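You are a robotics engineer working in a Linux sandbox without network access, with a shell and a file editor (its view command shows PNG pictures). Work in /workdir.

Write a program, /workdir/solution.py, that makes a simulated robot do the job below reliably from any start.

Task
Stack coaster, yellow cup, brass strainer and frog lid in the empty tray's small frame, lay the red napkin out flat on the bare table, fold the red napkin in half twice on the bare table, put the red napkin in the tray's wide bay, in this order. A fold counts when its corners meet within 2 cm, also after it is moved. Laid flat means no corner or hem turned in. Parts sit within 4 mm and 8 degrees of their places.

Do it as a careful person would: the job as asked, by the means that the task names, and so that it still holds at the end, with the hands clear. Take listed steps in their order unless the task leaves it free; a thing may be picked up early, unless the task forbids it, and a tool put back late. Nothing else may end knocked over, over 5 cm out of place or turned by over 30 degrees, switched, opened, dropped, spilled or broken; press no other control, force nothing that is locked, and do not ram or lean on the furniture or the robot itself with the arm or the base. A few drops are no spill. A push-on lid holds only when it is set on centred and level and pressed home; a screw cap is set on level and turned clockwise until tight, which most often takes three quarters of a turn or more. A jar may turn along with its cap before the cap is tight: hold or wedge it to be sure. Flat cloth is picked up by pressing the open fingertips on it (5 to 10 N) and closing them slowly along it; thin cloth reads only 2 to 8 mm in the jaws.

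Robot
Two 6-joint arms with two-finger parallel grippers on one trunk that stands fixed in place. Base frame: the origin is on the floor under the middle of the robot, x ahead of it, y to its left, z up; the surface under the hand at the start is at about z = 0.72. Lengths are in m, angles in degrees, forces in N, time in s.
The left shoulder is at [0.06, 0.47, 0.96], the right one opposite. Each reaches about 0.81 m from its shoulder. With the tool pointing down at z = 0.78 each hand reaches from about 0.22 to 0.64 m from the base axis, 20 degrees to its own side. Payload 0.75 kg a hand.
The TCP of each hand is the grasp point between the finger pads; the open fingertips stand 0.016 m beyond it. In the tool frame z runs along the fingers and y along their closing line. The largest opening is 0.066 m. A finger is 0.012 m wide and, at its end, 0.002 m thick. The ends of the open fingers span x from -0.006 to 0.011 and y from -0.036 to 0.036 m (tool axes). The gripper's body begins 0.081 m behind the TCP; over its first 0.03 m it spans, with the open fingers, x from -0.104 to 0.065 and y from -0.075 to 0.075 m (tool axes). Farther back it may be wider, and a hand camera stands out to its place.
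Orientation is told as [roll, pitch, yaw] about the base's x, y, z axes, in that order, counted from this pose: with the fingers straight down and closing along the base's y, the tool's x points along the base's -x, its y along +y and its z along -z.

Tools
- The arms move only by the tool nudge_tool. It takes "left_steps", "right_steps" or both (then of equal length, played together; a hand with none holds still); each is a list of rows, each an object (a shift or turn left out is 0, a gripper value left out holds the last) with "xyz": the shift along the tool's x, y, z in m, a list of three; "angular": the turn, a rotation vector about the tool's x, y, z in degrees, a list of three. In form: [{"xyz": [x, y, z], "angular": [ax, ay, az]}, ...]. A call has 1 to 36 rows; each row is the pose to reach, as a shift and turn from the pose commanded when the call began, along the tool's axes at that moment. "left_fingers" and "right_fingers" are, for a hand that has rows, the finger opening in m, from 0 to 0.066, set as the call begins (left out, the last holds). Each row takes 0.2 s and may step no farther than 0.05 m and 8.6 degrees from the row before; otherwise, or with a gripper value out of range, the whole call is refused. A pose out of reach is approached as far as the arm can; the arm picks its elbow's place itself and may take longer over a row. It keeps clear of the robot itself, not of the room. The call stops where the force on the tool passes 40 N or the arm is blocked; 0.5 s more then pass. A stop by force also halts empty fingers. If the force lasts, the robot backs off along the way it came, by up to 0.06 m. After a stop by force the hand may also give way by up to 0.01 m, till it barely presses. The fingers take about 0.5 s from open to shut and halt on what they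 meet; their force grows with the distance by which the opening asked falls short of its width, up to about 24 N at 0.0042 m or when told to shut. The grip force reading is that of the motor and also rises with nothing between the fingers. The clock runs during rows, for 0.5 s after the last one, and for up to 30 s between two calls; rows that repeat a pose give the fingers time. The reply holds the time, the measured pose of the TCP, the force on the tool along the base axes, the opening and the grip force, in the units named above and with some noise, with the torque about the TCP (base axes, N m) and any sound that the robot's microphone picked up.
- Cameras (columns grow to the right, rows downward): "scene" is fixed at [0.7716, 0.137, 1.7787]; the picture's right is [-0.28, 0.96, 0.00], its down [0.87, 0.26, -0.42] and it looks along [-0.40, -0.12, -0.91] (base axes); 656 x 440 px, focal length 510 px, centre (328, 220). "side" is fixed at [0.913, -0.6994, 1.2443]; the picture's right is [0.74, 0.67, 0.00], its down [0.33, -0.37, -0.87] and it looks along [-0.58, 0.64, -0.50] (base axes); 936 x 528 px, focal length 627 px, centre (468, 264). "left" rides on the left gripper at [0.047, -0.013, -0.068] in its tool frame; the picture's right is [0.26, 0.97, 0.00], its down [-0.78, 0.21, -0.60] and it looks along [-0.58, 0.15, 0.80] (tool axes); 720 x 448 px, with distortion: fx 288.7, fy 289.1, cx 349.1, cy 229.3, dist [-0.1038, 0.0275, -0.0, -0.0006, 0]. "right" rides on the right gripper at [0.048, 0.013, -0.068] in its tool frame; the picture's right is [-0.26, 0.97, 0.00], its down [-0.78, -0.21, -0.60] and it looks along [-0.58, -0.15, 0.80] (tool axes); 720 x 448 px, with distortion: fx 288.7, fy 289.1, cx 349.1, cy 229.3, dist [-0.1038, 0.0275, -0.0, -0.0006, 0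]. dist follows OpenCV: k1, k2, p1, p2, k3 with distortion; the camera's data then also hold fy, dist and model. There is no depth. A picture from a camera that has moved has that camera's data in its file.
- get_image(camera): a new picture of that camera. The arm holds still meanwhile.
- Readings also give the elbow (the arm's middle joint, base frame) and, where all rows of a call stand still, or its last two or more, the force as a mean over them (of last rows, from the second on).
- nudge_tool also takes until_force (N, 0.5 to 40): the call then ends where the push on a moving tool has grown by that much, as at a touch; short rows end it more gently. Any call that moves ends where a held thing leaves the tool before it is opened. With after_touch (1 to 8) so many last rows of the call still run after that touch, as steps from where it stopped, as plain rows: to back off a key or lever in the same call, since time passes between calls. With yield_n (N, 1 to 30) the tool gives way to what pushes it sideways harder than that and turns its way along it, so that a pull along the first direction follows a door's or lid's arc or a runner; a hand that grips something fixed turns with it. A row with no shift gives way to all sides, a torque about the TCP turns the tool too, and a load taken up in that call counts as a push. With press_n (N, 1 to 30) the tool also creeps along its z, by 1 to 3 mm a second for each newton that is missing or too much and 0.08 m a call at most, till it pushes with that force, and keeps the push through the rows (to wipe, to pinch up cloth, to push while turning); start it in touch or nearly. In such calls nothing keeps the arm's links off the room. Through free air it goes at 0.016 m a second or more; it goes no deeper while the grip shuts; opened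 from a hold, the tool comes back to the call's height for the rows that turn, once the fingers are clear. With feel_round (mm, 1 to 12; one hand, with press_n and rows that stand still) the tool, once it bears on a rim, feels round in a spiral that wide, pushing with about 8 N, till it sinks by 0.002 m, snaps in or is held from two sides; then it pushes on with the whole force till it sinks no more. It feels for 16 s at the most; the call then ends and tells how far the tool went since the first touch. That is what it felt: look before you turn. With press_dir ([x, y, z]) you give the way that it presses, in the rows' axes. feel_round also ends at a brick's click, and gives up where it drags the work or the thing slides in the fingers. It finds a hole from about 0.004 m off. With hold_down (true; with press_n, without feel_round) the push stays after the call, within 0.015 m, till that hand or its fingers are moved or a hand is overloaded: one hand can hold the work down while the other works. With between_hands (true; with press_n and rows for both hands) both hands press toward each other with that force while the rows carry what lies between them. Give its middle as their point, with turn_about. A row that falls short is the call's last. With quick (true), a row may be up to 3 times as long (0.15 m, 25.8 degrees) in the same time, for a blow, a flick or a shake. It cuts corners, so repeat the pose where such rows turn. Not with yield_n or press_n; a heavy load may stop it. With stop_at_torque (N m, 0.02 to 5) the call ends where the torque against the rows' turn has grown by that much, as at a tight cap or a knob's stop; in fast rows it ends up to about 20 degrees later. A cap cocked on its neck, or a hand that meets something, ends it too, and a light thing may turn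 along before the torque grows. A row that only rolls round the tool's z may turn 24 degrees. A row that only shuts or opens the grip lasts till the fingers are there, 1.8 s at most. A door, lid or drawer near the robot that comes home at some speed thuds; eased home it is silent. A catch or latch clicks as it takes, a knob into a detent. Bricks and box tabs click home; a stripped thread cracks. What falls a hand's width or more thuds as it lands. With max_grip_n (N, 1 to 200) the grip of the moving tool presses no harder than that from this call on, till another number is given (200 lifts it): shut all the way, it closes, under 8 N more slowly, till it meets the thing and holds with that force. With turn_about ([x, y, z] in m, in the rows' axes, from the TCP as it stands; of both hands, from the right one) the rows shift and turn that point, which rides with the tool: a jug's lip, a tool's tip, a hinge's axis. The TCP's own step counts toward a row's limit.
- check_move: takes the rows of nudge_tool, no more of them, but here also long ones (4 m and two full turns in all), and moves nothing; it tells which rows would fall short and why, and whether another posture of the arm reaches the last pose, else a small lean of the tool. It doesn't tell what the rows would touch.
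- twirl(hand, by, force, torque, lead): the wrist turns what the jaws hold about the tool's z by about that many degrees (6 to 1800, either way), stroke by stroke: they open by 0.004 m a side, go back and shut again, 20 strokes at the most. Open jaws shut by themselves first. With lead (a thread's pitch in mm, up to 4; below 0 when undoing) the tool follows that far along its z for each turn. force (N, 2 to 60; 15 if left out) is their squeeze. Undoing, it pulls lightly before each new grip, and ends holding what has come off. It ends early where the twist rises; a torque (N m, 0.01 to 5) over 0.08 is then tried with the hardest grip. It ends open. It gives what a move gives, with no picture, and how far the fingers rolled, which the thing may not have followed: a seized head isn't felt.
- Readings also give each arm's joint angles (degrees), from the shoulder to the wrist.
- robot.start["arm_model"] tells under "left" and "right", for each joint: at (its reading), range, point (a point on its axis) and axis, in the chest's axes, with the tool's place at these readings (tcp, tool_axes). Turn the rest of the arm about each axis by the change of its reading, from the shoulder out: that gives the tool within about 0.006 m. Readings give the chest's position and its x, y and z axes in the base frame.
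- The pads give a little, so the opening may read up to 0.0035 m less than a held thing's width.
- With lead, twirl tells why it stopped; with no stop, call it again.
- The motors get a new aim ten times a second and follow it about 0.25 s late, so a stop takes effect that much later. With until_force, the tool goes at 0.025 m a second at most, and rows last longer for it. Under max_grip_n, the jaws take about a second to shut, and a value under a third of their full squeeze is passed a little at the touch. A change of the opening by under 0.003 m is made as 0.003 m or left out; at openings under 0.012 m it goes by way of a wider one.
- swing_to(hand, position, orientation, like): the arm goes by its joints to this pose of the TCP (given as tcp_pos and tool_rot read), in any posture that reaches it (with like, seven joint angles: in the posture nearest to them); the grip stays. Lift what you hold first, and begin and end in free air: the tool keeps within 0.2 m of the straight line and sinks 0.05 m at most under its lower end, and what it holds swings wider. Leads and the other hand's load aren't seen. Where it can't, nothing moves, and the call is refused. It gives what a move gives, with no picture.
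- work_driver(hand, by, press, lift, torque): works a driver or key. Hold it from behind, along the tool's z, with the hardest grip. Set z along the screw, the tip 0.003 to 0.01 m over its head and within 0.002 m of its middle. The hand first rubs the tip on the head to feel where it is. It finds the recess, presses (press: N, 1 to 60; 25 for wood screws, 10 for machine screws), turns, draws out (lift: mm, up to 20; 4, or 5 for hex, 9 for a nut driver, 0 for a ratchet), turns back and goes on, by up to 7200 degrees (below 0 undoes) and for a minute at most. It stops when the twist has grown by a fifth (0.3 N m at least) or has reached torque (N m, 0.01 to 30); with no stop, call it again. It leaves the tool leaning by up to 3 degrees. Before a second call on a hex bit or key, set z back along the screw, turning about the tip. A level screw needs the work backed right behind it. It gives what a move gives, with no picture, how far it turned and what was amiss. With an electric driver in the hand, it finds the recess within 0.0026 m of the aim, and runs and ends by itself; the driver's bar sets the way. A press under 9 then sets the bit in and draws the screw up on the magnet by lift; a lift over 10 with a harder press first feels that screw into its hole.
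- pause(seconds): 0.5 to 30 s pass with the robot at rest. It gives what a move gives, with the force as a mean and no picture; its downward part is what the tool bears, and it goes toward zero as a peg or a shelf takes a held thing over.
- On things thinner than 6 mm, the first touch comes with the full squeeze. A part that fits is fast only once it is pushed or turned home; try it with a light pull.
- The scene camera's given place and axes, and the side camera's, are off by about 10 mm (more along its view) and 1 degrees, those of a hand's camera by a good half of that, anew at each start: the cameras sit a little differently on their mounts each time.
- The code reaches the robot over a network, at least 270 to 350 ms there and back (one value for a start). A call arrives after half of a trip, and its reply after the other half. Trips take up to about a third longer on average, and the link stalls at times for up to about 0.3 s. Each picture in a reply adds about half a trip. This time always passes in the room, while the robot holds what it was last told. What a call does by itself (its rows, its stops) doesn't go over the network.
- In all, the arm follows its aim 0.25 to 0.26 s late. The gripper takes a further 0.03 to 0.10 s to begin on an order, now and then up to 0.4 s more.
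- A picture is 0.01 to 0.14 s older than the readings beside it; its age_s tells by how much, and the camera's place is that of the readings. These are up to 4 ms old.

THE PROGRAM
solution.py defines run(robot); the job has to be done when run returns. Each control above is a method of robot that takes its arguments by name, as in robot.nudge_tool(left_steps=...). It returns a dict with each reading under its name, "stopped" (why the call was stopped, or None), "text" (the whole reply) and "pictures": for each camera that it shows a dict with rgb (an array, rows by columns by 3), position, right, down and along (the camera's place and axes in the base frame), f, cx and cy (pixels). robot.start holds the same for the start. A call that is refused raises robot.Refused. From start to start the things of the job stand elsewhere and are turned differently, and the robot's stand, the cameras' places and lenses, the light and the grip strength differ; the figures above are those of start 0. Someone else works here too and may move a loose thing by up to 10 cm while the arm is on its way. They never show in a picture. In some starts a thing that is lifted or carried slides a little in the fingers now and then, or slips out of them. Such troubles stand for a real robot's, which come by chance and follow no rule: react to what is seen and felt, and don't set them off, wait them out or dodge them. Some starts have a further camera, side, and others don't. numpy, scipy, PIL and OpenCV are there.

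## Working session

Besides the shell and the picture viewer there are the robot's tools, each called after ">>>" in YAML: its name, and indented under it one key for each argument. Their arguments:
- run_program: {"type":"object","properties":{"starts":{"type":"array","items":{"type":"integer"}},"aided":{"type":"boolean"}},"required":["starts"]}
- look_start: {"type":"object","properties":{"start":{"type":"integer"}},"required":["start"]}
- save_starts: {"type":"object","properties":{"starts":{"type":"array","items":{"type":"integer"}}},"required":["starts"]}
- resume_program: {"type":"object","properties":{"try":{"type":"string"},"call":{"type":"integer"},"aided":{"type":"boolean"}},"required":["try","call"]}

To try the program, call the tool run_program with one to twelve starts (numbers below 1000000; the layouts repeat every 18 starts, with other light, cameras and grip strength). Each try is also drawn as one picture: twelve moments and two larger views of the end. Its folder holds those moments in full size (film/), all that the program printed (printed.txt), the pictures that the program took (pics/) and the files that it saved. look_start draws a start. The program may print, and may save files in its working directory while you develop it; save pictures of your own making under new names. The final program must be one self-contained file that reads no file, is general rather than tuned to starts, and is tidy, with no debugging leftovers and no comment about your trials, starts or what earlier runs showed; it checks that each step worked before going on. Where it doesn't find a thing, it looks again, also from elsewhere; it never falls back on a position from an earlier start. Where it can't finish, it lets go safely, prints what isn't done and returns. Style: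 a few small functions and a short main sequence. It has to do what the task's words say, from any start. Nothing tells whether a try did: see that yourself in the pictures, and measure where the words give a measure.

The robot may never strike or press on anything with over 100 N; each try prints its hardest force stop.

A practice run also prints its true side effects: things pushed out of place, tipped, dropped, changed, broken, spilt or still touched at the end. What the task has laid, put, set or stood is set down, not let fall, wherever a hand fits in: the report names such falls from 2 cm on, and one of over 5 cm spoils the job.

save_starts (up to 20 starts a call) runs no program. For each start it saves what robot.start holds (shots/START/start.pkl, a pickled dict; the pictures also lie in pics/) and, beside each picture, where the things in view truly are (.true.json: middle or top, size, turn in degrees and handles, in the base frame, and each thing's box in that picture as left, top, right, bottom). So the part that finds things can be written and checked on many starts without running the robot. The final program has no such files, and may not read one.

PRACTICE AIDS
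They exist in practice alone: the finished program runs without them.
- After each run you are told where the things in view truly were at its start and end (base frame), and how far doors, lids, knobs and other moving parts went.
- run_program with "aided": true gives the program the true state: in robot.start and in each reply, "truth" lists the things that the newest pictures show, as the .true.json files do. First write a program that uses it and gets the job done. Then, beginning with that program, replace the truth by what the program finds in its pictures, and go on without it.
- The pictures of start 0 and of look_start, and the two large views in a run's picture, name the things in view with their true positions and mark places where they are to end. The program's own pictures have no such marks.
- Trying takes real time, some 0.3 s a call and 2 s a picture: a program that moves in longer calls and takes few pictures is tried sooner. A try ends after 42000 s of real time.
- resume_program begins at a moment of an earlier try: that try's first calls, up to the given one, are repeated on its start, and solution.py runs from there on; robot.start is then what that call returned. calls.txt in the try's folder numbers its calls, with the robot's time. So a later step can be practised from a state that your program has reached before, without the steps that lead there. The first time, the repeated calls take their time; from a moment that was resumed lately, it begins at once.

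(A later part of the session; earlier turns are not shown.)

View /workdir/tmp/v.png

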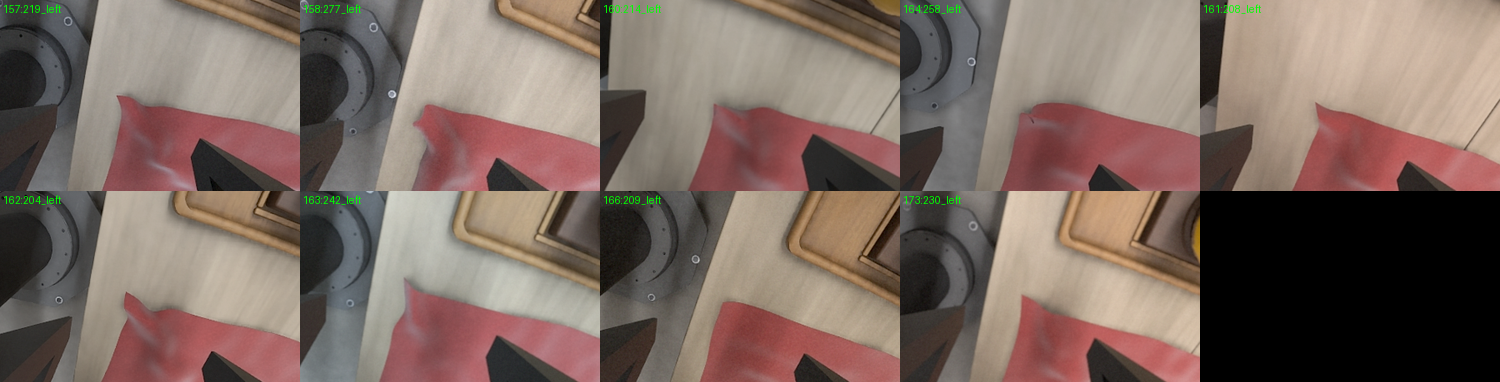

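```bash
cd /workdir; cat src/a_base.py src/b1_room.py src/b2_robot.py
```

```text
"""Stacks a guest tea set in its tray, then lays out, folds and stows the napkin.

The scene camera finds things and checks each step; the hand cameras calibrate the arms
and measure close up. A hand's pose is that of the point between its fingertips.
Lengths are in metres and angles in degrees unless a comment says otherwise.
"""
import copy
from collections import namedtuple
from contextlib import suppress
from functools import partial
from itertools import permutations, product, takewhile

import cv2
import numpy as np
from scipy import ndimage
from scipy.optimize import least_squares
from scipy.spatial.transform import Rotation

TABLE = 0.72                 # height of the table top
TIP = 0.016                  # fingertips beyond the TCP
OPEN = 0.066                 # largest finger opening
UP = np.array([0.0, 0.0, 1.0])


class Trouble(Exception):
    """A step that could not be done."""


# ---------------------------------------------------------------- geometry

def turn(vector):
    """Rotation matrix of a rotation vector in radians."""
    return cv2.Rodrigues(np.asarray(vector, float))[0]


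def frame(rotation=np.eye(3), position=(0, 0, 0)):
    pose = np.eye(4)
    pose[:3, :3], pose[:3, 3] = rotation, position
    return pose


def level(position, yaw=0.0):
    return frame(turn(UP * np.radians(yaw)), position)


def hand_pose(tip, yaw=0.0, lean=0.0):
    """Fingers down, closing across the heading yaw and leaning toward it."""
    return level(tip, yaw) @ frame(turn([0, -np.radians(lean), 0]) @ np.diag([-1.0, 1, -1]))


def aimed(target, yaw, lean, away):
    """A hand pose at a distance from the target, which then shows clear of the fingers in its camera."""
    return hand_pose(target, yaw, lean) @ frame(position=[0.3 * away - 0.014, 0, -away])


def shifted(pose, by):
    return frame(position=by) @ pose


def nudged(pose, change):
    """The pose after a shift and a turn (radians) about its own origin."""
    return frame(turn(change[3:]) @ pose[:3, :3], pose[:3, 3] + change[:3])


def tilted(pose, yaw, tilt):
    """The hand with its fingers swung toward a heading."""
    return nudged(pose, np.r_[0, 0, 0, -toward(yaw + 90) * np.radians(tilt)])


def apply(pose, points):
    return np.asarray(points) @ pose[:3, :3].T + pose[:3, 3]


def gap(a, b):
    """Shift and rotation vector (radians) from pose a to pose b, in base axes."""
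    return b[:3, 3] - a[:3, 3], Rotation.from_matrix(b[:3, :3] @ a[:3, :3].T).as_rotvec()


def between(a, b, share):
    shift, spin = gap(a, b)
    return frame(turn(spin * share) @ a[:3, :3], a[:3, 3] + shift * share)


def norm(v):
    return np.linalg.norm(v, axis=-1)


def dot(a, b):
    return np.sum(a * b, axis=-1)


def unit(v):
    return v / (norm(v)[..., None] + 1e-12)


def heading(v):
    return np.degrees(np.arctan2(v[1], v[0]))


def toward(yaw):
    return np.array([np.cos(np.radians(yaw)), np.sin(np.radians(yaw)), 0.0])


def wrap(angle, period=360):
    return (angle + period / 2) % period - period / 2


def at_height(point, height):
    return np.array([point[0], point[1], TABLE + height])


# ---------------------------------------------------------------- keeping clear

def hand_balls():
    """Balls that enclose a hand, fingers first: x, y, z and radius in its frame, and the side it opens to."""
    fingers = [(0, side * r / 2, -back, r, side) for back, r in ((.03, .009), (.055, .015), (.08, .021))
               for side in (-1, 1)]
    rail = [(x, y, -.11, .017, 0) for x in (-.015, .015) for y in (-.06, -.03, 0, .03, .06)]
    camera = [(x, y, -.093, .016, 0) for x in (.04, .053) for y in (-.012, .012)]
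    rest = [(-.05, 0, -.125, .025, 0), (-.085, 0, -.125, .028, 0), (-.085, 0, -.15, .025, 0),
            (0, 0, -.15, .04, 0), (0, 0, -.19, .04, 0)]
    return np.array(fingers + rail + camera + rest)


class Room:
    """What the arms must keep clear of, and how far poses fail to."""

    BALLS = hand_balls()
    RADII = np.r_[BALLS[:, 3], [.04] * 5]
    MARGIN = 0.007

    def __init__(self):
        self.boxes, self.edge = {}, None
        self.put("platform", [-.04, 0, .81], [.218, .62, .05])

    def put(self, name, middle, half, yaw=0.0):
        self.boxes[name] = (level(middle, yaw), np.array(half))

    def top_near(self, point, radius):
        """The height of the tallest thing on the table within a radius of a point."""
        return max([TABLE] + [pose[2, 3] + half[2] for pose, half in self.boxes.values() if norm(
            np.maximum(np.abs((point - pose[:3, 3]) @ pose[:3, :2]) - half[:2], 0)) <= radius])

    def bare(self, points, margin):
        """Whether all points lie on the bare table, with a margin to its edge and to the things on it."""
        return all(point[0] > self.edge + margin and self.top_near(point, margin) == TABLE for point in points)

    def arm_strain(self, arm, poses, width, stretch=0):
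        """For a stack of poses: the centres of the arm's balls, and by how much each limit is passed."""
        elbow, wrist, angles = arm.posture(poses)
        local = self.BALLS[:, :3] + np.outer(self.BALLS[:, 4], [0, width / 2, 0])
        hand = np.einsum("nij,kj->nki", poses[:, :3, :3], local) + poses[:, None, :3, 3]
        balls = np.hstack([hand, wrist[:, None] + (elbow - wrist)[:, None] * np.linspace(0, 1, 5)[:, None]])
        span = norm(wrist - arm.shoulder)[:, None]
        down, aside = angles[:, 1:2] * np.cos(np.radians(angles[:, :1])), angles[:, 1:2] * np.sin(np.radians(angles[:, :1]))
        over = [span - 0.57 - stretch, 0.2 - span, (np.abs(angles[:, 1:]) - [118, 162]) / 500, (29 - down - np.hypot(aside, 10)) / 500,
                (TABLE + self.MARGIN + self.RADII - balls[..., 2])[:, 6:]]
        for pose, half in self.boxes.values():
            beyond = np.abs((balls - pose[:3, 3]) @ pose[:3, :3]) - half
            over.append(self.RADII + self.MARGIN - norm(np.maximum(beyond, 0)) - np.minimum(beyond.max(-1), 0))
        return balls, np.hstack(over)

    def strain(self, poses, widths, moving):
        """By how much the moving arms pass each limit, for stacks of poses of one or both arms."""
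        parts = [self.arm_strain(arm, poses[arm], widths[arm]) for arm in poses]
        over = [part[1] for arm, part in zip(poses, parts) if arm in moving]
        if len(parts) == 2:
            apart = norm(parts[0][0][:, :, None] - parts[1][0][:, None]) - self.RADII - self.RADII[:, None]
            over.append((3 * self.MARGIN - apart.min(-1)) / 2)
        return np.maximum(np.hstack(over), 0)

    def ease(self, goals, widths, give, change=None):
        """Poses near the goals that pass no limit, the change that leads to them and the strain left.

        give tells, for each arm that may yield, how readily it does: the shift, then the turns
        about its heading, its closing line and the vertical.
        """
        scale = np.concatenate([np.r_[[g[0]] * 3, np.radians(g[1:])] for g in give.values()])
        last = np.zeros(len(scale)) if change is None else change
        change, probes = last, np.vstack([np.zeros(len(scale)), np.eye(len(scale)) * 0.01])

        def varied(changes):
            poses = {arm: np.repeat(goal[None], len(changes), 0) for arm, goal in goals.items()}
            for arm, part in zip(give, np.split(changes * scale, len(give), 1)):
                axes = level([0, 0, 0], heading(goals[arm][:3, 1]) - 90)[:3, :3]
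                tilt, spin = (Rotation.from_rotvec(part[:, 3:] * share @ axes.T) for share in ([1, 1, 0], [0, 0, 1]))
                poses[arm][:, :3, :3] = (spin * tilt).as_matrix() @ goals[arm][:3, :3]
                poses[arm][:, :3, 3] += part[:, :3]
            return poses

        for count in range(30):
            over = self.strain(varied(change + probes), widths, give) / 0.001
            slope = (over[1:] - over[0]) / 0.01
            step = np.linalg.solve(slope @ slope.T + np.eye(len(scale)), -slope @ over[0] - change + 0.5 * last)
            if norm(step) < 0.01:
                break
            change = change + step / max(1, norm(step) / (0.5 * 0.85 ** count))
        poses = varied(change[None])
        return {arm: poses[arm][0] for arm in give}, change, self.strain(poses, widths, give).max()


# ---------------------------------------------------------------- the robot

# How readily a hand yields, as Room.ease takes it.
FREE = (0.01, 15, 15, 15)    # empty, in the air
HELD = (0, 15, 20, 15)       # with cloth in its fingers
LEVEL = (0, 0, 15, 4)        # both fingertips at one height


class Arm:
    """Kinematics of one arm, with its lag and the errors that its readings do not show."""

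    JOINTS = [0, 1, 3, 4, 5, 6]
    # Spread of the errors: joint zeros (radians), base shift, camera shift and turn.
    SPREAD = np.array([.012, .008, .008, .04, .04, .05] + [.006] * 3 + [.004] * 3 + [.008] * 3)
    # How far friction lets each joint trail its command.
    PLAY = np.radians([.15, .65, .42, .1, .12, .1])

    def __init__(self, side, start):
        model, chest = start["arm_model"][side], np.array(start["chest position"])
        self.side = side
        self.zero = np.radians(model["at"])[self.JOINTS]
        self.limits = np.radians(model["range"])[self.JOINTS]
        self.points = np.array(model["point"])[self.JOINTS] + chest
        self.axes = unit(np.array(model["axis"])[self.JOINTS])
        tool = Rotation.from_matrix(np.array(model["tool_axes"]).T).as_matrix()
        self.tool = frame(tool, model["tcp"] + chest) @ frame(position=UP * TIP)
        self.shoulder = self.points[1]
        self.error, self.wood = np.zeros(len(self.SPREAD)), None
        self.floor = 0.0             # how high the fingertips seem to be when they touch the table
        self.note(start)
        self.play = np.zeros(6)
        self.take_stock()

    def note(self, reply):
        angles = Rotation.from_euler("xyz", reply[self.side + "_tool_rot"], degrees=True)
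        tcp = frame(angles.as_matrix() @ np.diag([-1.0, 1, -1]), reply[self.side + "_tcp_pos"])
        self.read = tcp @ frame(position=UP * TIP)
        self.joints = self.solve(self.read, np.radians(reply[self.side + "_joint angles"])[self.JOINTS])[0]
        self.width = reply[self.side + "_grip_width"]

    def take_stock(self):
        """Counts what the hand has missed so far as done, so that the next move makes up for it."""
        self.sent = self.chain(self.joints + self.play)[0]

    def chain(self, joints):
        """The hand's pose, and a point and the axis of each joint."""
        pose, points, axes = np.eye(4), [], []
        for point, axis, angle in zip(self.points, self.axes, joints - self.zero):
            points.append(apply(pose, point))
            axes.append(pose[:3, :3] @ axis)
            spin = turn(axis * angle)
            pose = pose @ frame(spin, point - spin @ point)
        return pose @ self.tool, np.array(points), np.array(axes)

    def solve(self, pose, joints):
        """Joint angles near the given ones for a pose, and how far they miss it."""
        for _ in range(25):
            now, points, axes = self.chain(joints)
            miss = np.concatenate(gap(now, pose))
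            if norm(miss) < 2e-5:
                break
            slope = np.hstack([np.cross(axes, now[:3, 3] - points), axes]).T
            step = slope.T @ np.linalg.solve(slope @ slope.T + 1e-4 * np.eye(6), miss)
            joints = np.clip(joints + step / max(1, 2 * norm(step)), *self.limits.T)
        return joints, norm(miss)

    def posture(self, poses):
        """For a stack of hand poses: elbows, wrists, and the wrist's swing, bend and roll in degrees."""
        fingers = poses[:, :3, 2]
        wrist = poses[:, :3, 3] - 0.216 * fingers
        span = norm(wrist - self.shoulder)[:, None]
        out = (wrist - self.shoulder) / span
        hinge = unit(np.cross(UP, out))
        along = (span ** 2 + 0.306 ** 2 - 0.3 ** 2) / (2 * span)
        elbow = self.shoulder + out * along + np.cross(out, hinge) * np.sqrt(np.maximum(0.306 ** 2 - along ** 2, 0))
        fore = unit(wrist - elbow)
        axis = unit(np.cross(fore, fingers))
        swing, roll, flat = (np.arctan2(dot(np.cross(a, b), about), dot(a, b)) for a, b, about in (
            (hinge, axis, fore), (axis, poses[:, :3, 1], fingers), (hinge, poses[:, :3, 1], fingers)))
        bend = np.arccos(np.clip(dot(fore, fingers), -1, 1))
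        return elbow, wrist, np.degrees([swing, bend, flat + wrap(roll - flat, 2 * np.pi)]).T

    def halfway(self, a, b):
        """A pose between two, on the way round that the wrist can roll."""
        outward = np.array([heading(pose[:3, 3] - self.shoulder) for pose in (a, b)])
        first, last = outward + wrap([heading(pose[:3, 1]) - 90 for pose in (a, b)] - outward)
        half = np.r_[0, 0, 0, UP * np.radians(last - first) / 2]
        return between(nudged(a, half), nudged(b, -half), 0.5)

    def true_pose(self, joints, error):
        return shifted(self.chain(joints + error[:6])[0], error[6:9])

    @property
    def pose(self):
        return self.true_pose(self.joints, self.error)

    @property
    def tip(self):
        return self.pose[:3, 3]

    def pressing(self, force):
        """The options that make a call press straight down."""
        return {"press_n": force, "press_dir": (-self.pose[2, :3]).tolist()}

    def outline(self):
        """Centres and radii of balls that cover the whole arm."""
        elbow, wrist, _ = self.posture(self.pose[None])
        links = np.vstack([np.linspace(wrist[0], elbow[0], 12), np.linspace(elbow[0], self.shoulder, 10)])
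        hand = Room.BALLS[:, :3] + np.outer(Room.BALLS[:, 4], [0, self.width / 2, 0])
        tips = [(0, side * self.width / 2, -back) for side in (-1, 1) for back in (.005, .017, .042)]
        return (np.vstack([apply(self.pose, np.vstack([hand, tips])), links]),
                np.r_[Room.BALLS[:, 3], [.005, .007, .012] * 2, [.03] * 12, [.045] * 10])

    def lead(self, poses):
        """Commands that take the hand truly through the poses, each with the joints' share of play."""
        joints, anchor, play, last, out = self.joints, self.joints, self.play, self.sent, []
        for pose in poses:
            joints = self.solve(shifted(pose, -self.error[6:9]), joints + self.error[:6])[0] - self.error[:6]
            moved = np.abs(joints - anchor) > 0.001
            play = np.where(moved, self.PLAY * np.sign(joints - anchor), play)
            anchor = np.where(moved, joints, anchor)
            command = self.chain(anchor + play)[0]
            shift, spin = gap(last, command)
            last = between(last, command, 1 / max(1, norm(shift) / 0.046, norm(spin) / 0.11))
            out.append((last, play))
        return out

    def row(self, command):
        """The step from the last command to this one, as nudge_tool takes it."""
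        step = frame(position=UP * TIP) @ np.linalg.inv(self.sent) @ command @ frame(position=-UP * TIP)
        return {"xyz": step[:3, 3].tolist(),
                "angular": Rotation.from_matrix(step[:3, :3]).as_rotvec(degrees=True).tolist()}


class Rig:
    """Both arms and the cameras."""

    def __init__(self, robot):
        self.robot = robot
        self.left, self.right = Arm("left", robot.start), Arm("right", robot.start)
        self.arms = (self.left, self.right)
        self.room, self.stand = Room(), Stand()

    def look(self, arm=None):
        """A new picture from a hand's camera, or else from the scene camera."""
        mount = arm or self.stand
        picture = self.robot.get_image(camera=mount.side)["pictures"][mount.side]
        return View(picture, mount, [other for other in self.arms if other is not arm])

    def strain(self, stations):
        """By how much both hands would pass their limits at these stations, all in all."""
        poses = {arm: np.array([station[arm] for station in stations]) for arm in self.arms}
        return norm(self.room.strain(poses, {arm: arm.width for arm in self.arms}, self.arms).max(0))

    def ease(self, stations, give, grip=None):
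        """The stations, changed so as to keep clear and in reach, and the worst strain that is left."""
        eased, change, worst = [], None, 0.0
        widths = {arm: arm.width if grip is None or arm not in stations[0] else grip for arm in self.arms}
        for goals in stations:
            poses, change, strain = self.room.ease(now(self.arms) | goals, widths, {arm: give for arm in goals}, change)
            eased.append(poses)
            worst = max(worst, strain)
        return eased, worst

    def steer(self, *stations, give=HELD, **options):
        """A move on which the hands turn aside as far as they must, and pass by a station that stops them."""
        way = fill([now(stations[0]), *stations], 0.04, 12)
        way, strain = self.ease(way, give, options.get("grip"))
        if strain > Room.MARGIN:
            raise Trouble("no clear way for the arms")
        for attempt in range(3):
            if self.move(*way, **options):
                return True
            reached = np.argmin([sum(norm(arm.tip - goal[:3, 3]) for arm, goal in goals.items()) for goals in way])
            way = way[reached + 2:] or way[-1:]
        return False

    def travel(self, goals, over=0.13, give=FREE, speed=0.17, **options):
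        """Takes the hands up to a height over the table, across and down to their goals."""
        def raised(pose):
            return shifted(pose, UP * max(0, TABLE + over - pose[2, 3]))

        first, last = ({arm: raised(poses[arm]) for arm in goals} for poses in (now(goals), goals))
        halfway = {arm: arm.halfway(first[arm], last[arm]) for arm in goals}
        return self.steer(first, halfway, last, goals, give=give, speed=speed, **options)

    def move(self, *stations, speed=0.14, grip=None, free=True, **options):
        """Takes the hands through stations, each a pose for every moving arm. True unless stopped.

        What a free move misses, the next one makes up for; not so where a touch may hold it back.
        """
        arms = list(stations[0])
        dense = fill([now(arms), *stations], 0.2 * speed, 5.0)
        plans = {arm: arm.lead([station[arm] for station in dense]) for arm in arms}
        for first in range(0, len(dense), 27):
            part = {arm: plan[first:first + 27] for arm, plan in plans.items()}
            if not self.send({arm: [arm.row(pose) for pose, _ in plan] for arm, plan in part.items()}, grip, options):
                return False
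            for arm, plan in part.items():
                arm.sent, arm.play = plan[-1]
        for arm in arms:
            if free:
                arm.take_stock()
        return True

    def send(self, rows, grip, options):
        call = dict(options)
        for arm in rows:
            call[arm.side + "_steps"] = rows[arm]
            if grip is not None:
                call[arm.side + "_fingers"] = float(grip)
        try:
            reply = self.robot.nudge_tool(**call)
        except self.robot.Refused as refusal:
            raise Trouble(f"a move was refused ({refusal})")
        short = bool(reply["stopped"]) or "out of reach" in reply["text"]
        for arm in self.arms:
            arm.note(reply)
            if reply["stopped"] or (arm in rows and (short or "press_n" in options)):
                arm.take_stock()
        return not short

    def lower(self, goals, hover=0.005, within=0.0012, point=(0, 0, 0)):
        """Stops over the goals to correct what a point of the hand misses, then goes down. False if held up."""
        def off(arm):
            return norm(apply(arm.pose - goals[arm], point)[:2]) > within

        if not self.move(lifted(goals, hover), speed=0.045):
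            return False
        for _ in range(4):
            if arms := list(filter(off, goals)):
                self.move({arm: shifted(goals[arm], UP * (arm.tip[2] - goals[arm][2, 3] - .0005)) for arm in arms})
        return self.move(goals, speed=0.02, free=False) and all(arm.tip[2] < goals[arm][2, 3] + .004 for arm in goals)

    def stay(self, arms, rows=1, grip=None, **options):
        self.send({arm: [{"xyz": [0, 0, 0]}] * rows for arm in arms}, grip, options)
        for arm in arms:
            arm.take_stock()

    def press(self, arm, force, rows, grip=None, **options):
        self.stay([arm], rows, grip, **arm.pressing(force), **options)


def now(arms):
    return {arm: arm.pose for arm in arms}


def lifted(poses, height):
    return {arm: shifted(pose, UP * height) for arm, pose in poses.items()}


def fill(stations, shift, spin):
    """The stations after the first, with more between them so that no step exceeds shift or spin."""
    dense = []
    for last, goals in zip(stations, stations[1:]):
        gaps = [gap(last[arm], goals[arm]) for arm in goals]
        count = max(1, int(np.ceil(max(max(norm(s) / shift, np.degrees(norm(r)) / spin) for s, r in gaps))))
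        dense += [{arm: between(last[arm], goals[arm], (k + 1) / count) for arm in goals} for k in range(count)]
    return dense
```

```bash
cd /workdir; cat src/f_cloth.py src/g_lay.py
```

```text
# ---------------------------------------------------------------- seeing and gripping the napkin

SIDE = 0.268                 # length of a hem as it lies
HOLD = 0.121                 # half the distance between two hands that hold a hem by its corners
SWEEP = 0.05                 # finger opening with which a corner is swept up

Corner = namedtuple("Corner", "tip inward angle")


class Outline:
    """The napkin's outline in a square area of a picture, taken to lie at a height over the table."""

    def __init__(self, view, middle, half, height=0.003):
        cell = max(0.0007, half / 280)
        points = grid(middle[:2] - half, middle[:2] + half, cell, height)
        tints, seen = view.from_above(points)
        red = ndimage.binary_opening(seen & (tints[..., 0] - tints[..., 1] > (.2 if isinstance(view.mount, Arm) else .4)))
        hidden = cv2.morphologyEx(red.astype(np.uint8), cv2.MORPH_CLOSE, np.ones((61, 61))) * ~seen
        rims = cv2.findContours(red | hidden, cv2.RETR_EXTERNAL, cv2.CHAIN_APPROX_NONE)[0]
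        rim = max(rims, key=cv2.contourArea, default=np.zeros((1, 1, 2), np.int32))
        column, row = rim[:, 0].T
        run = np.r_[0, np.cumsum(norm(np.diff(points[row, column], axis=0)))]
        even = np.searchsorted(run, np.arange(0, run[-1] + 1e-6, 0.001)).clip(0, len(run) - 1)
        self.rim = points[row, column][even]
        self.real = ndimage.binary_erosion(seen, iterations=4)[row, column][even]
        self.area = cv2.contourArea(rim) * cell ** 2
        self.middle = points[cv2.fillPoly(np.zeros(red.shape, np.uint8), [rim], 1) > 0].mean(0)

    def tips(self, span=22, widest=125):
        """Its corners anticlockwise, as judged over span mm of the rim."""
        back, ahead = (unit(np.roll(self.rim, step, 0) - self.rim) for step in (span, -span))
        sharp = np.where(np.cross(ahead, back)[:, 2] > 0, dot(back, ahead), -1) + 1e-9 * np.arange(len(back))
        peaks = (sharp == ndimage.maximum_filter1d(sharp, 2 * span, mode="wrap")) & (sharp > np.cos(np.radians(widest)))
        found = []
        for index in np.flatnonzero(peaks & ndimage.minimum_filter1d(self.real, span, mode="wrap")):
            near, inward = np.take(self.rim, index + np.arange(-6, 7), 0, mode="wrap"), back[index] + ahead[index]
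            found.append(Corner(near[np.argmin(near @ inward)], heading(inward), np.degrees(np.arccos(sharp[index]))))
        return found

    def tip_near(self, point, within, **options):
        """The corner that is nearest to a point, or None."""
        near = [corner for corner in self.tips(**options) if norm((corner.tip - point)[:2]) < within]
        return min(near, key=lambda corner: norm((corner.tip - point)[:2]), default=None)

    def farthest(self, corner, way):
        """The point of the rim near a corner that lies farthest along a way; None if that is out of sight."""
        near = norm((self.rim - corner)[:, :2]) < .045
        index = np.argmax(self.rim @ way + near)
        return self.rim[index] if near[index] and self.real[index] else None

    def squared(self, corner, ways):
        """Where the two outermost edges near a corner would meet, given the ways out across them; None if hidden."""
        tip = self.farthest(corner, ways.sum(0))
        if tip is None:
            return None
        beyond = (self.rim[self.real & (norm(self.rim - tip) < .03)] - tip) @ ways.T
        return at_height(tip + beyond.max(0) @ ways, 0)

    def fills(self, length, width, slack):
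        """Whether it is about a rectangle of this size."""
        size = sorted(cv2.minAreaRect(self.rim[:, :2].astype(np.float32))[1])
        return np.allclose(size, [width, length], atol=slack) and self.area > (.92 - 6 * slack) * size[0] * size[1]

    def corners(self):
        """Its outermost points near left, near right, far right and far left."""
        yaw = wrap(cv2.minAreaRect(self.rim[:, :2].astype(np.float32))[2], 90)
        return np.array([self.rim[np.argmax(self.rim @ toward(yaw + 135 + 90 * k))] for k in range(4)])


def overview(rig, height=0.003):
    """The napkin's outline in the scene picture."""
    return Outline(look_over(rig), np.array([rig.room.edge + .2, TRAY.place[1] - .3]), 0.5, height)


def pinch_pose(tip, inward, bite, yaw, lean):
    """The fingertips on the table either side of a corner, reaching in from its tip as far as the bite."""
    pose = hand_pose([0, 0, 0], yaw, lean)
    end = apply(pose, np.outer(np.linspace(-.006, .011, 18), [1, 0, 0]))
    low = end[:, 2].min()
    return shifted(pose, at_height(tip + toward(inward) * (bite - max(end[end[:, 2] < low + .003] @ toward(inward))), -low))


def stances(rig, arm, tip, inward):
    """What the hand's easiest pinches of a corner cost, and their poses."""
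    options = np.array(list(product(range(-30, 31, 5), range(-20, 51, 5))))
    bite = P.get('bl', .025) if arm is rig.left else P.get('br', .019)
    poses = np.array([pinch_pose(tip, inward, bite, inward + turn_, lean) for turn_, lean in options])
    over = rig.room.arm_strain(arm, poses, SWEEP)[1].max(1)
    brink = poses[:, 0, 3] - np.abs(poses[:, 0, 1]) * SWEEP / 2 < rig.room.edge
    costs = np.abs(options - [0, 10]) @ [2, 1] + 3000 * np.maximum(over + .003, 0) + NO_WAY * (brink | (over > .005))
    best = np.argsort(costs)[:50]
    return costs[best], poses[best]


def corner_grips(rig, corners):
    """Both hands' poses for pinching a corner each, clear of each other; None if there are none."""
    options = {arm: stances(rig, arm, *corners[arm][:2]) for arm in rig.arms}
    picks = dict(zip(rig.arms, np.indices((50, 50)).reshape(2, -1)))
    poses = {arm: options[arm][1][pick] for arm, pick in picks.items()}
    costs = sum(options[arm][0][pick] for arm, pick in picks.items())
    costs += 2e4 * rig.room.strain(poses, dict.fromkeys(poses, SWEEP), ()).max(1)
    return {arm: poses[arm][costs.argmin()] for arm in poses} if costs.min() < NO_WAY else None


def cheapest(rig, arm, options, width):
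    """Of these poses, each with a cost, the best one that the arm can take."""
    over = rig.room.arm_strain(arm, np.array([pose for _, pose in options]), width)[1].max(1)
    return options[np.argmin([cost for cost, _ in options] + 1e4 * np.maximum(over + .008, 0))][1]


def has_cloth(*arms):
    return all(.0006 < arm.width < .012 for arm in arms)


def close_ups(rig, corners, grips):
    """Looks at a corner with each hand, and returns where they truly are; None if one is not there."""
    rig.travel({arm: aimed(at_height(corners[arm].tip, 0), heading(grip[:3, 1]) - 90, -5, .08) for arm, grip in grips.items()},
               over=.1, grip=SWEEP)
    found = {arm: Outline(rig.look(arm), tip, .07).tip_near(tip, .03, widest=140) for arm, (tip, *_) in corners.items()}
    return {arm: corners[arm]._replace(tip=found[arm].tip) for arm in found} if all(found.values()) else None


def sweep(rig, goals):
    """Sets the open fingertips on the table and shuts them on the cloth between them."""
    rig.steer(lifted(goals, .03), give=(0.003, 10, 10, 5), grip=SWEEP, max_grip_n=200)
    rig.lower(goals, hover=.014, within=.002)
    for arm in goals:
        rig.press(arm, 6, 3)
        arm.floor = np.clip(arm.tip[2] - goals[arm][2, 3] + .001, -.005, .002)
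        for force in (6, 4, 3):
            if arm.width > .012:
                rig.press(arm, force, 2, grip=0)
    return has_cloth(*goals)


def pinch_corners(rig, corners):
    """Takes a corner of a single layer in each hand."""
    grips = corner_grips(rig, corners)
    corners = grips and close_ups(rig, corners, grips)
    grips = corners and corner_grips(rig, corners)
    return grips and sweep(rig, grips)


def edge_pose(point, yaw, lean):
    """A hand with the lowest part of its fingertips on a point."""
    return hand_pose(point, yaw, lean) @ frame(position=[-.0025 - .0085 * np.clip(lean / 8, -1, 1), 0, 0])


def touch(rig, arm, point, width, force):
    """Presses the fingertips on the cloth."""
    goal = {arm: cheapest(rig, arm, [(lean, edge_pose(at_height(point, .004), heading(point - arm.shoulder), lean))
                                     for lean in range(0, 46, 5)], width)}
    rig.travel(lifted(goal, .03), over=.09, grip=width)
    rig.move(goal, speed=0.04, free=False)
    rig.press(arm, force, 3)


def tow(rig, point, by, width=.04):
    """Draws the fingertips along the table, and the cloth with them unless it is held."""
    arm = min(rig.arms, key=lambda arm: norm(point + by / 2 - arm.shoulder) + (arm.tip[2] < TABLE + .015))
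    touch(rig, arm, point, width, 3)
    rig.steer({arm: shifted(arm.pose, by + unit(by) * .01)}, give=LEVEL, speed=0.05, **arm.pressing(3))
    rig.steer(lifted(now([arm]), .05), give=FREE)


def let_go(rig, arms, width=0.045):
    """Opens and lifts those of the hands that are not wide open."""
    if arms := [arm for arm in arms if arm.width < .063]:
        rig.stay(arms, grip=width)
        rig.steer(lifted(now(arms), .05), give=FREE, speed=0.08)




# ---------------------------------------------------------------- laying the napkin out

def lane(room, x, half):
    """The lowest and highest y along which a thing of this half width can be drawn over bare table toward x."""
    free = [y for y in np.arange(DISH.place[1], TRAY.place[1], .005)
            if room.bare([at_height([x + ahead, y], 0) for ahead in np.arange(0, SIDE, .02)], 0.005)]
    if len(free) * .005 < SIDE:
        raise Trouble("there is no room on the table for the napkin")
    half = min(half, (free[-1] - free[0]) / 2)
    return free[0] + half, free[-1] - half


def lay_site(room):
    """Where the middle of the flat napkin's near hem is to lie."""
    x = max(room.edge + .03, .29)
    return at_height([x, np.clip(0, *lane(room, x, SIDE / 2 + .05))], 0)


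def take_wad(rig, arm, wad, yaw):
    """Pinches a wad of the heaped napkin lightly, at about this heading."""
    goal = cheapest(rig, arm, [(abs(turn_) + lean, hand_pose(wad, yaw + turn_, lean))
                               for turn_ in range(-70, 71, 10) for lean in range(0, 41, 5)], .06)
    rig.travel({arm: shifted(goal, UP * .07)}, grip=.06, max_grip_n=12)
    if rig.room.top_near(wad, 0) > TABLE and not still_there(DISH, rig.look(arm)):
        return False
    rig.lower({arm: goal}, hover=.035, within=.002)
    rig.press(arm, 6, 3)
    rig.press(arm, 6, 1, grip=0)
    return arm.width > .002


def draw_out(rig, heap, site):
    """Draws the heap low out of the dish and round a bend, hand after hand, so that two corners trail flat."""
    yaw = DISH.yaw + 90
    wad = at_height(heap + toward(yaw - 10) * .043, .075)
    bend = at_height([site[0] + .075, min(TRAY.place[1] - .225, DISH.place[1] + .39)], .065)
    way = [(wad, yaw), *zip(np.linspace(wad + toward(yaw) * P.get('knee', .13), bend - [0, .04, 0], 6), np.linspace(yaw, 88, 6)),
           (bend + [.025, -.01, 0], 70), (bend + [.095, 0, -.015], 50)]
    for arm, about in ((rig.right, 0), (rig.left, -180)):
        part = list(takewhile(lambda station: norm((station[0] - arm.shoulder)[:2]) < .7, way))
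        if len(part) < 2 or not take_wad(rig, arm, at_height(part[0][0], .008), part[0][1] + about):
            return
        twist, way = heading(arm.pose[:3, 1]) - 90 - part[0][1], way[len(part) - 1:]
        part.append((at_height(part[-1][0], .015), part[-1][1]))
        rig.steer(*[{arm: hand_pose(tip, yaw + twist, 10)} for tip, yaw in part], speed=0.1, free=False)
        let_go(rig, [arm])
        park(rig)


def lies_flat(room, outline):
    """Whether the napkin lies square to the robot on the bare table, stretched out and with four sharp corners."""
    corners = outline.corners()
    sides, diagonals = (norm(corners - np.roll(corners, step, 0)) for step in (1, 2))
    return (sides.min() > .235 and diagonals.min() > .338 and outline.area > .064 and room.bare(corners, 0)
            and abs(heading(corners[2:].sum(0) - corners[:2].sum(0))) < 12
            and all(outline.tip_near(corner, .008, span=16, widest=145) for corner in corners))


def handy(rig, arm, tip, inward, margin=.012, cost=110):
    """Whether a hand can pinch a corner there."""
    return rig.room.bare([tip], margin) and stances(rig, arm, tip, inward)[0][0] < cost


def fetch(rig, arm, tip, inward):
    """Draws a corner into the reach of the hand that is to pinch it."""
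    shifts = [toward(way) * by for way in range(0, 360, 30) for by in (.04, .08, .12, .16)]
    for shift in sorted(shifts, key=lambda shift: norm(tip + shift - arm.shoulder) + 2 * norm(shift)):
        if handy(rig, arm, tip + shift, inward, .02, 90):
            return tow(rig, tip + toward(inward) * .035, shift)


def best_pair(rig, outline, tried, drawn):
    """A corner for each hand: best both ends of a straight hem, and not at places that have been tried.

    If the napkin has just been drawn out, the hem that trailed is the one without twists.
    """
    def cost(pair):
        chord = pair[1].tip - pair[0].tip
        first, last = (np.argmin(norm(outline.rim - corner.tip)) for corner in pair)
        rim = np.roll(outline.rim, -first, 0)[:(last - first) % len(outline.rim) + 1]
        bulge, askew = np.abs(np.cross(rim - rim[0], unit(chord))).max(), wrap(heading(chord) + 90)
        return (bulge + max(.19 - norm(chord), 0) + np.interp(askew, [-180, -105, 0, 105, 180], [.3, 0, 0, .005, .3])
                + sum(max(angle - 98, 0) / 600 - .02 * handy(rig, arm, tip, inward) for arm, (tip, inward, angle) in zip(rig.arms, pair))
                + drawn * abs(askew - 60) / 500
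                + sum(.03 for tips in tried if norm(tips - [corner.tip for corner in pair]).max() < .045))

    pairs = [pair for pair in permutations(outline.tips(widest=140), 2) if norm(pair[0].tip - pair[1].tip) > .12]
    if not pairs:
        raise Trouble("cannot see two corners of the napkin")
    return min(pairs, key=cost)


def spread(rig, site, half):
    """Lifts the napkin by the two held corners, twice half apart, and lays it down from its far hem to the site."""
    def hem(ahead, height, lean=10):
        return {arm: hand_pose(site + [ahead, half * side, height + arm.floor], -45 * side, lean)
                for arm, side in zip(rig.arms, (1, -1))}

    far = min(.345, .675 - site[0])
    rig.steer(lifted(now(rig.arms), .04), speed=0.08)
    rig.steer(hem(.08, .15), hem(.2, .31, 35), hem(far, .30, 55), give=(0.003, 15, 20, 15), free=False)
    rig.steer(hem(far - .005, .245, 55), hem(.205, .21, 35), hem(.125, .16, 20), hem(.055, .08), hem(.012, .025),
              give=(0.002, 15, 20, 15), speed=0.1, free=False)
    rig.steer(hem(.002, .006), speed=0.06, free=False)


def trails_curled(rig, site):
    """Whether the napkin lies open beyond the hands, but with a far corner turned in."""
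    outline = Outline(rig.look(), site + [SIDE / 2, 0, 0], .22)
    far = [outline.tip_near(site + [.25, side * SIDE / 2, 0], .04, span=16, widest=115) for side in (1, -1)]
    return any(far) and not all(far)


def lay_by(rig, pair, site):
    """Lays the napkin out by two corners. False if it did not come to that."""
    corners = dict(zip(rig.arms, pair))
    DBG('hem', corners)
    for arm, (tip, inward, _) in corners.items():
        if not handy(rig, arm, tip, inward):
            fetch(rig, arm, tip, inward)
            return False
    if not pinch_corners(rig, corners):
        return False
    sharp = all(corner.angle < 105 for corner in pair)
    spread(rig, site, HOLD if sharp else np.clip(norm(pair[0].tip - pair[1].tip) / 2, .085, HOLD))
    if sharp and has_cloth(*rig.arms) and trails_curled(rig, site):
        spread(rig, site, HOLD)
    return True


def lay_out(rig):
    """Lays the napkin out flat on the bare table."""
    tried, drawn = [], False
    for attempt in range(P.get('lay', 14)):
        outline, site = overview(rig), lay_site(rig.room)
        if lies_flat(rig.room, outline):
            return
        with suppress(Trouble):
            if norm((outline.middle - DISH.place)[:2]) < .15:
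                drawn = True
                draw_out(rig, overview(rig, .02).middle, site)
            else:
                pair = best_pair(rig, outline, tried, drawn)
                tried.append(np.array([corner.tip for corner in pair]))
                drawn &= not lay_by(rig, pair, site)
        let_go(rig, rig.arms)
    raise Trouble("the napkin does not lie flat")
```

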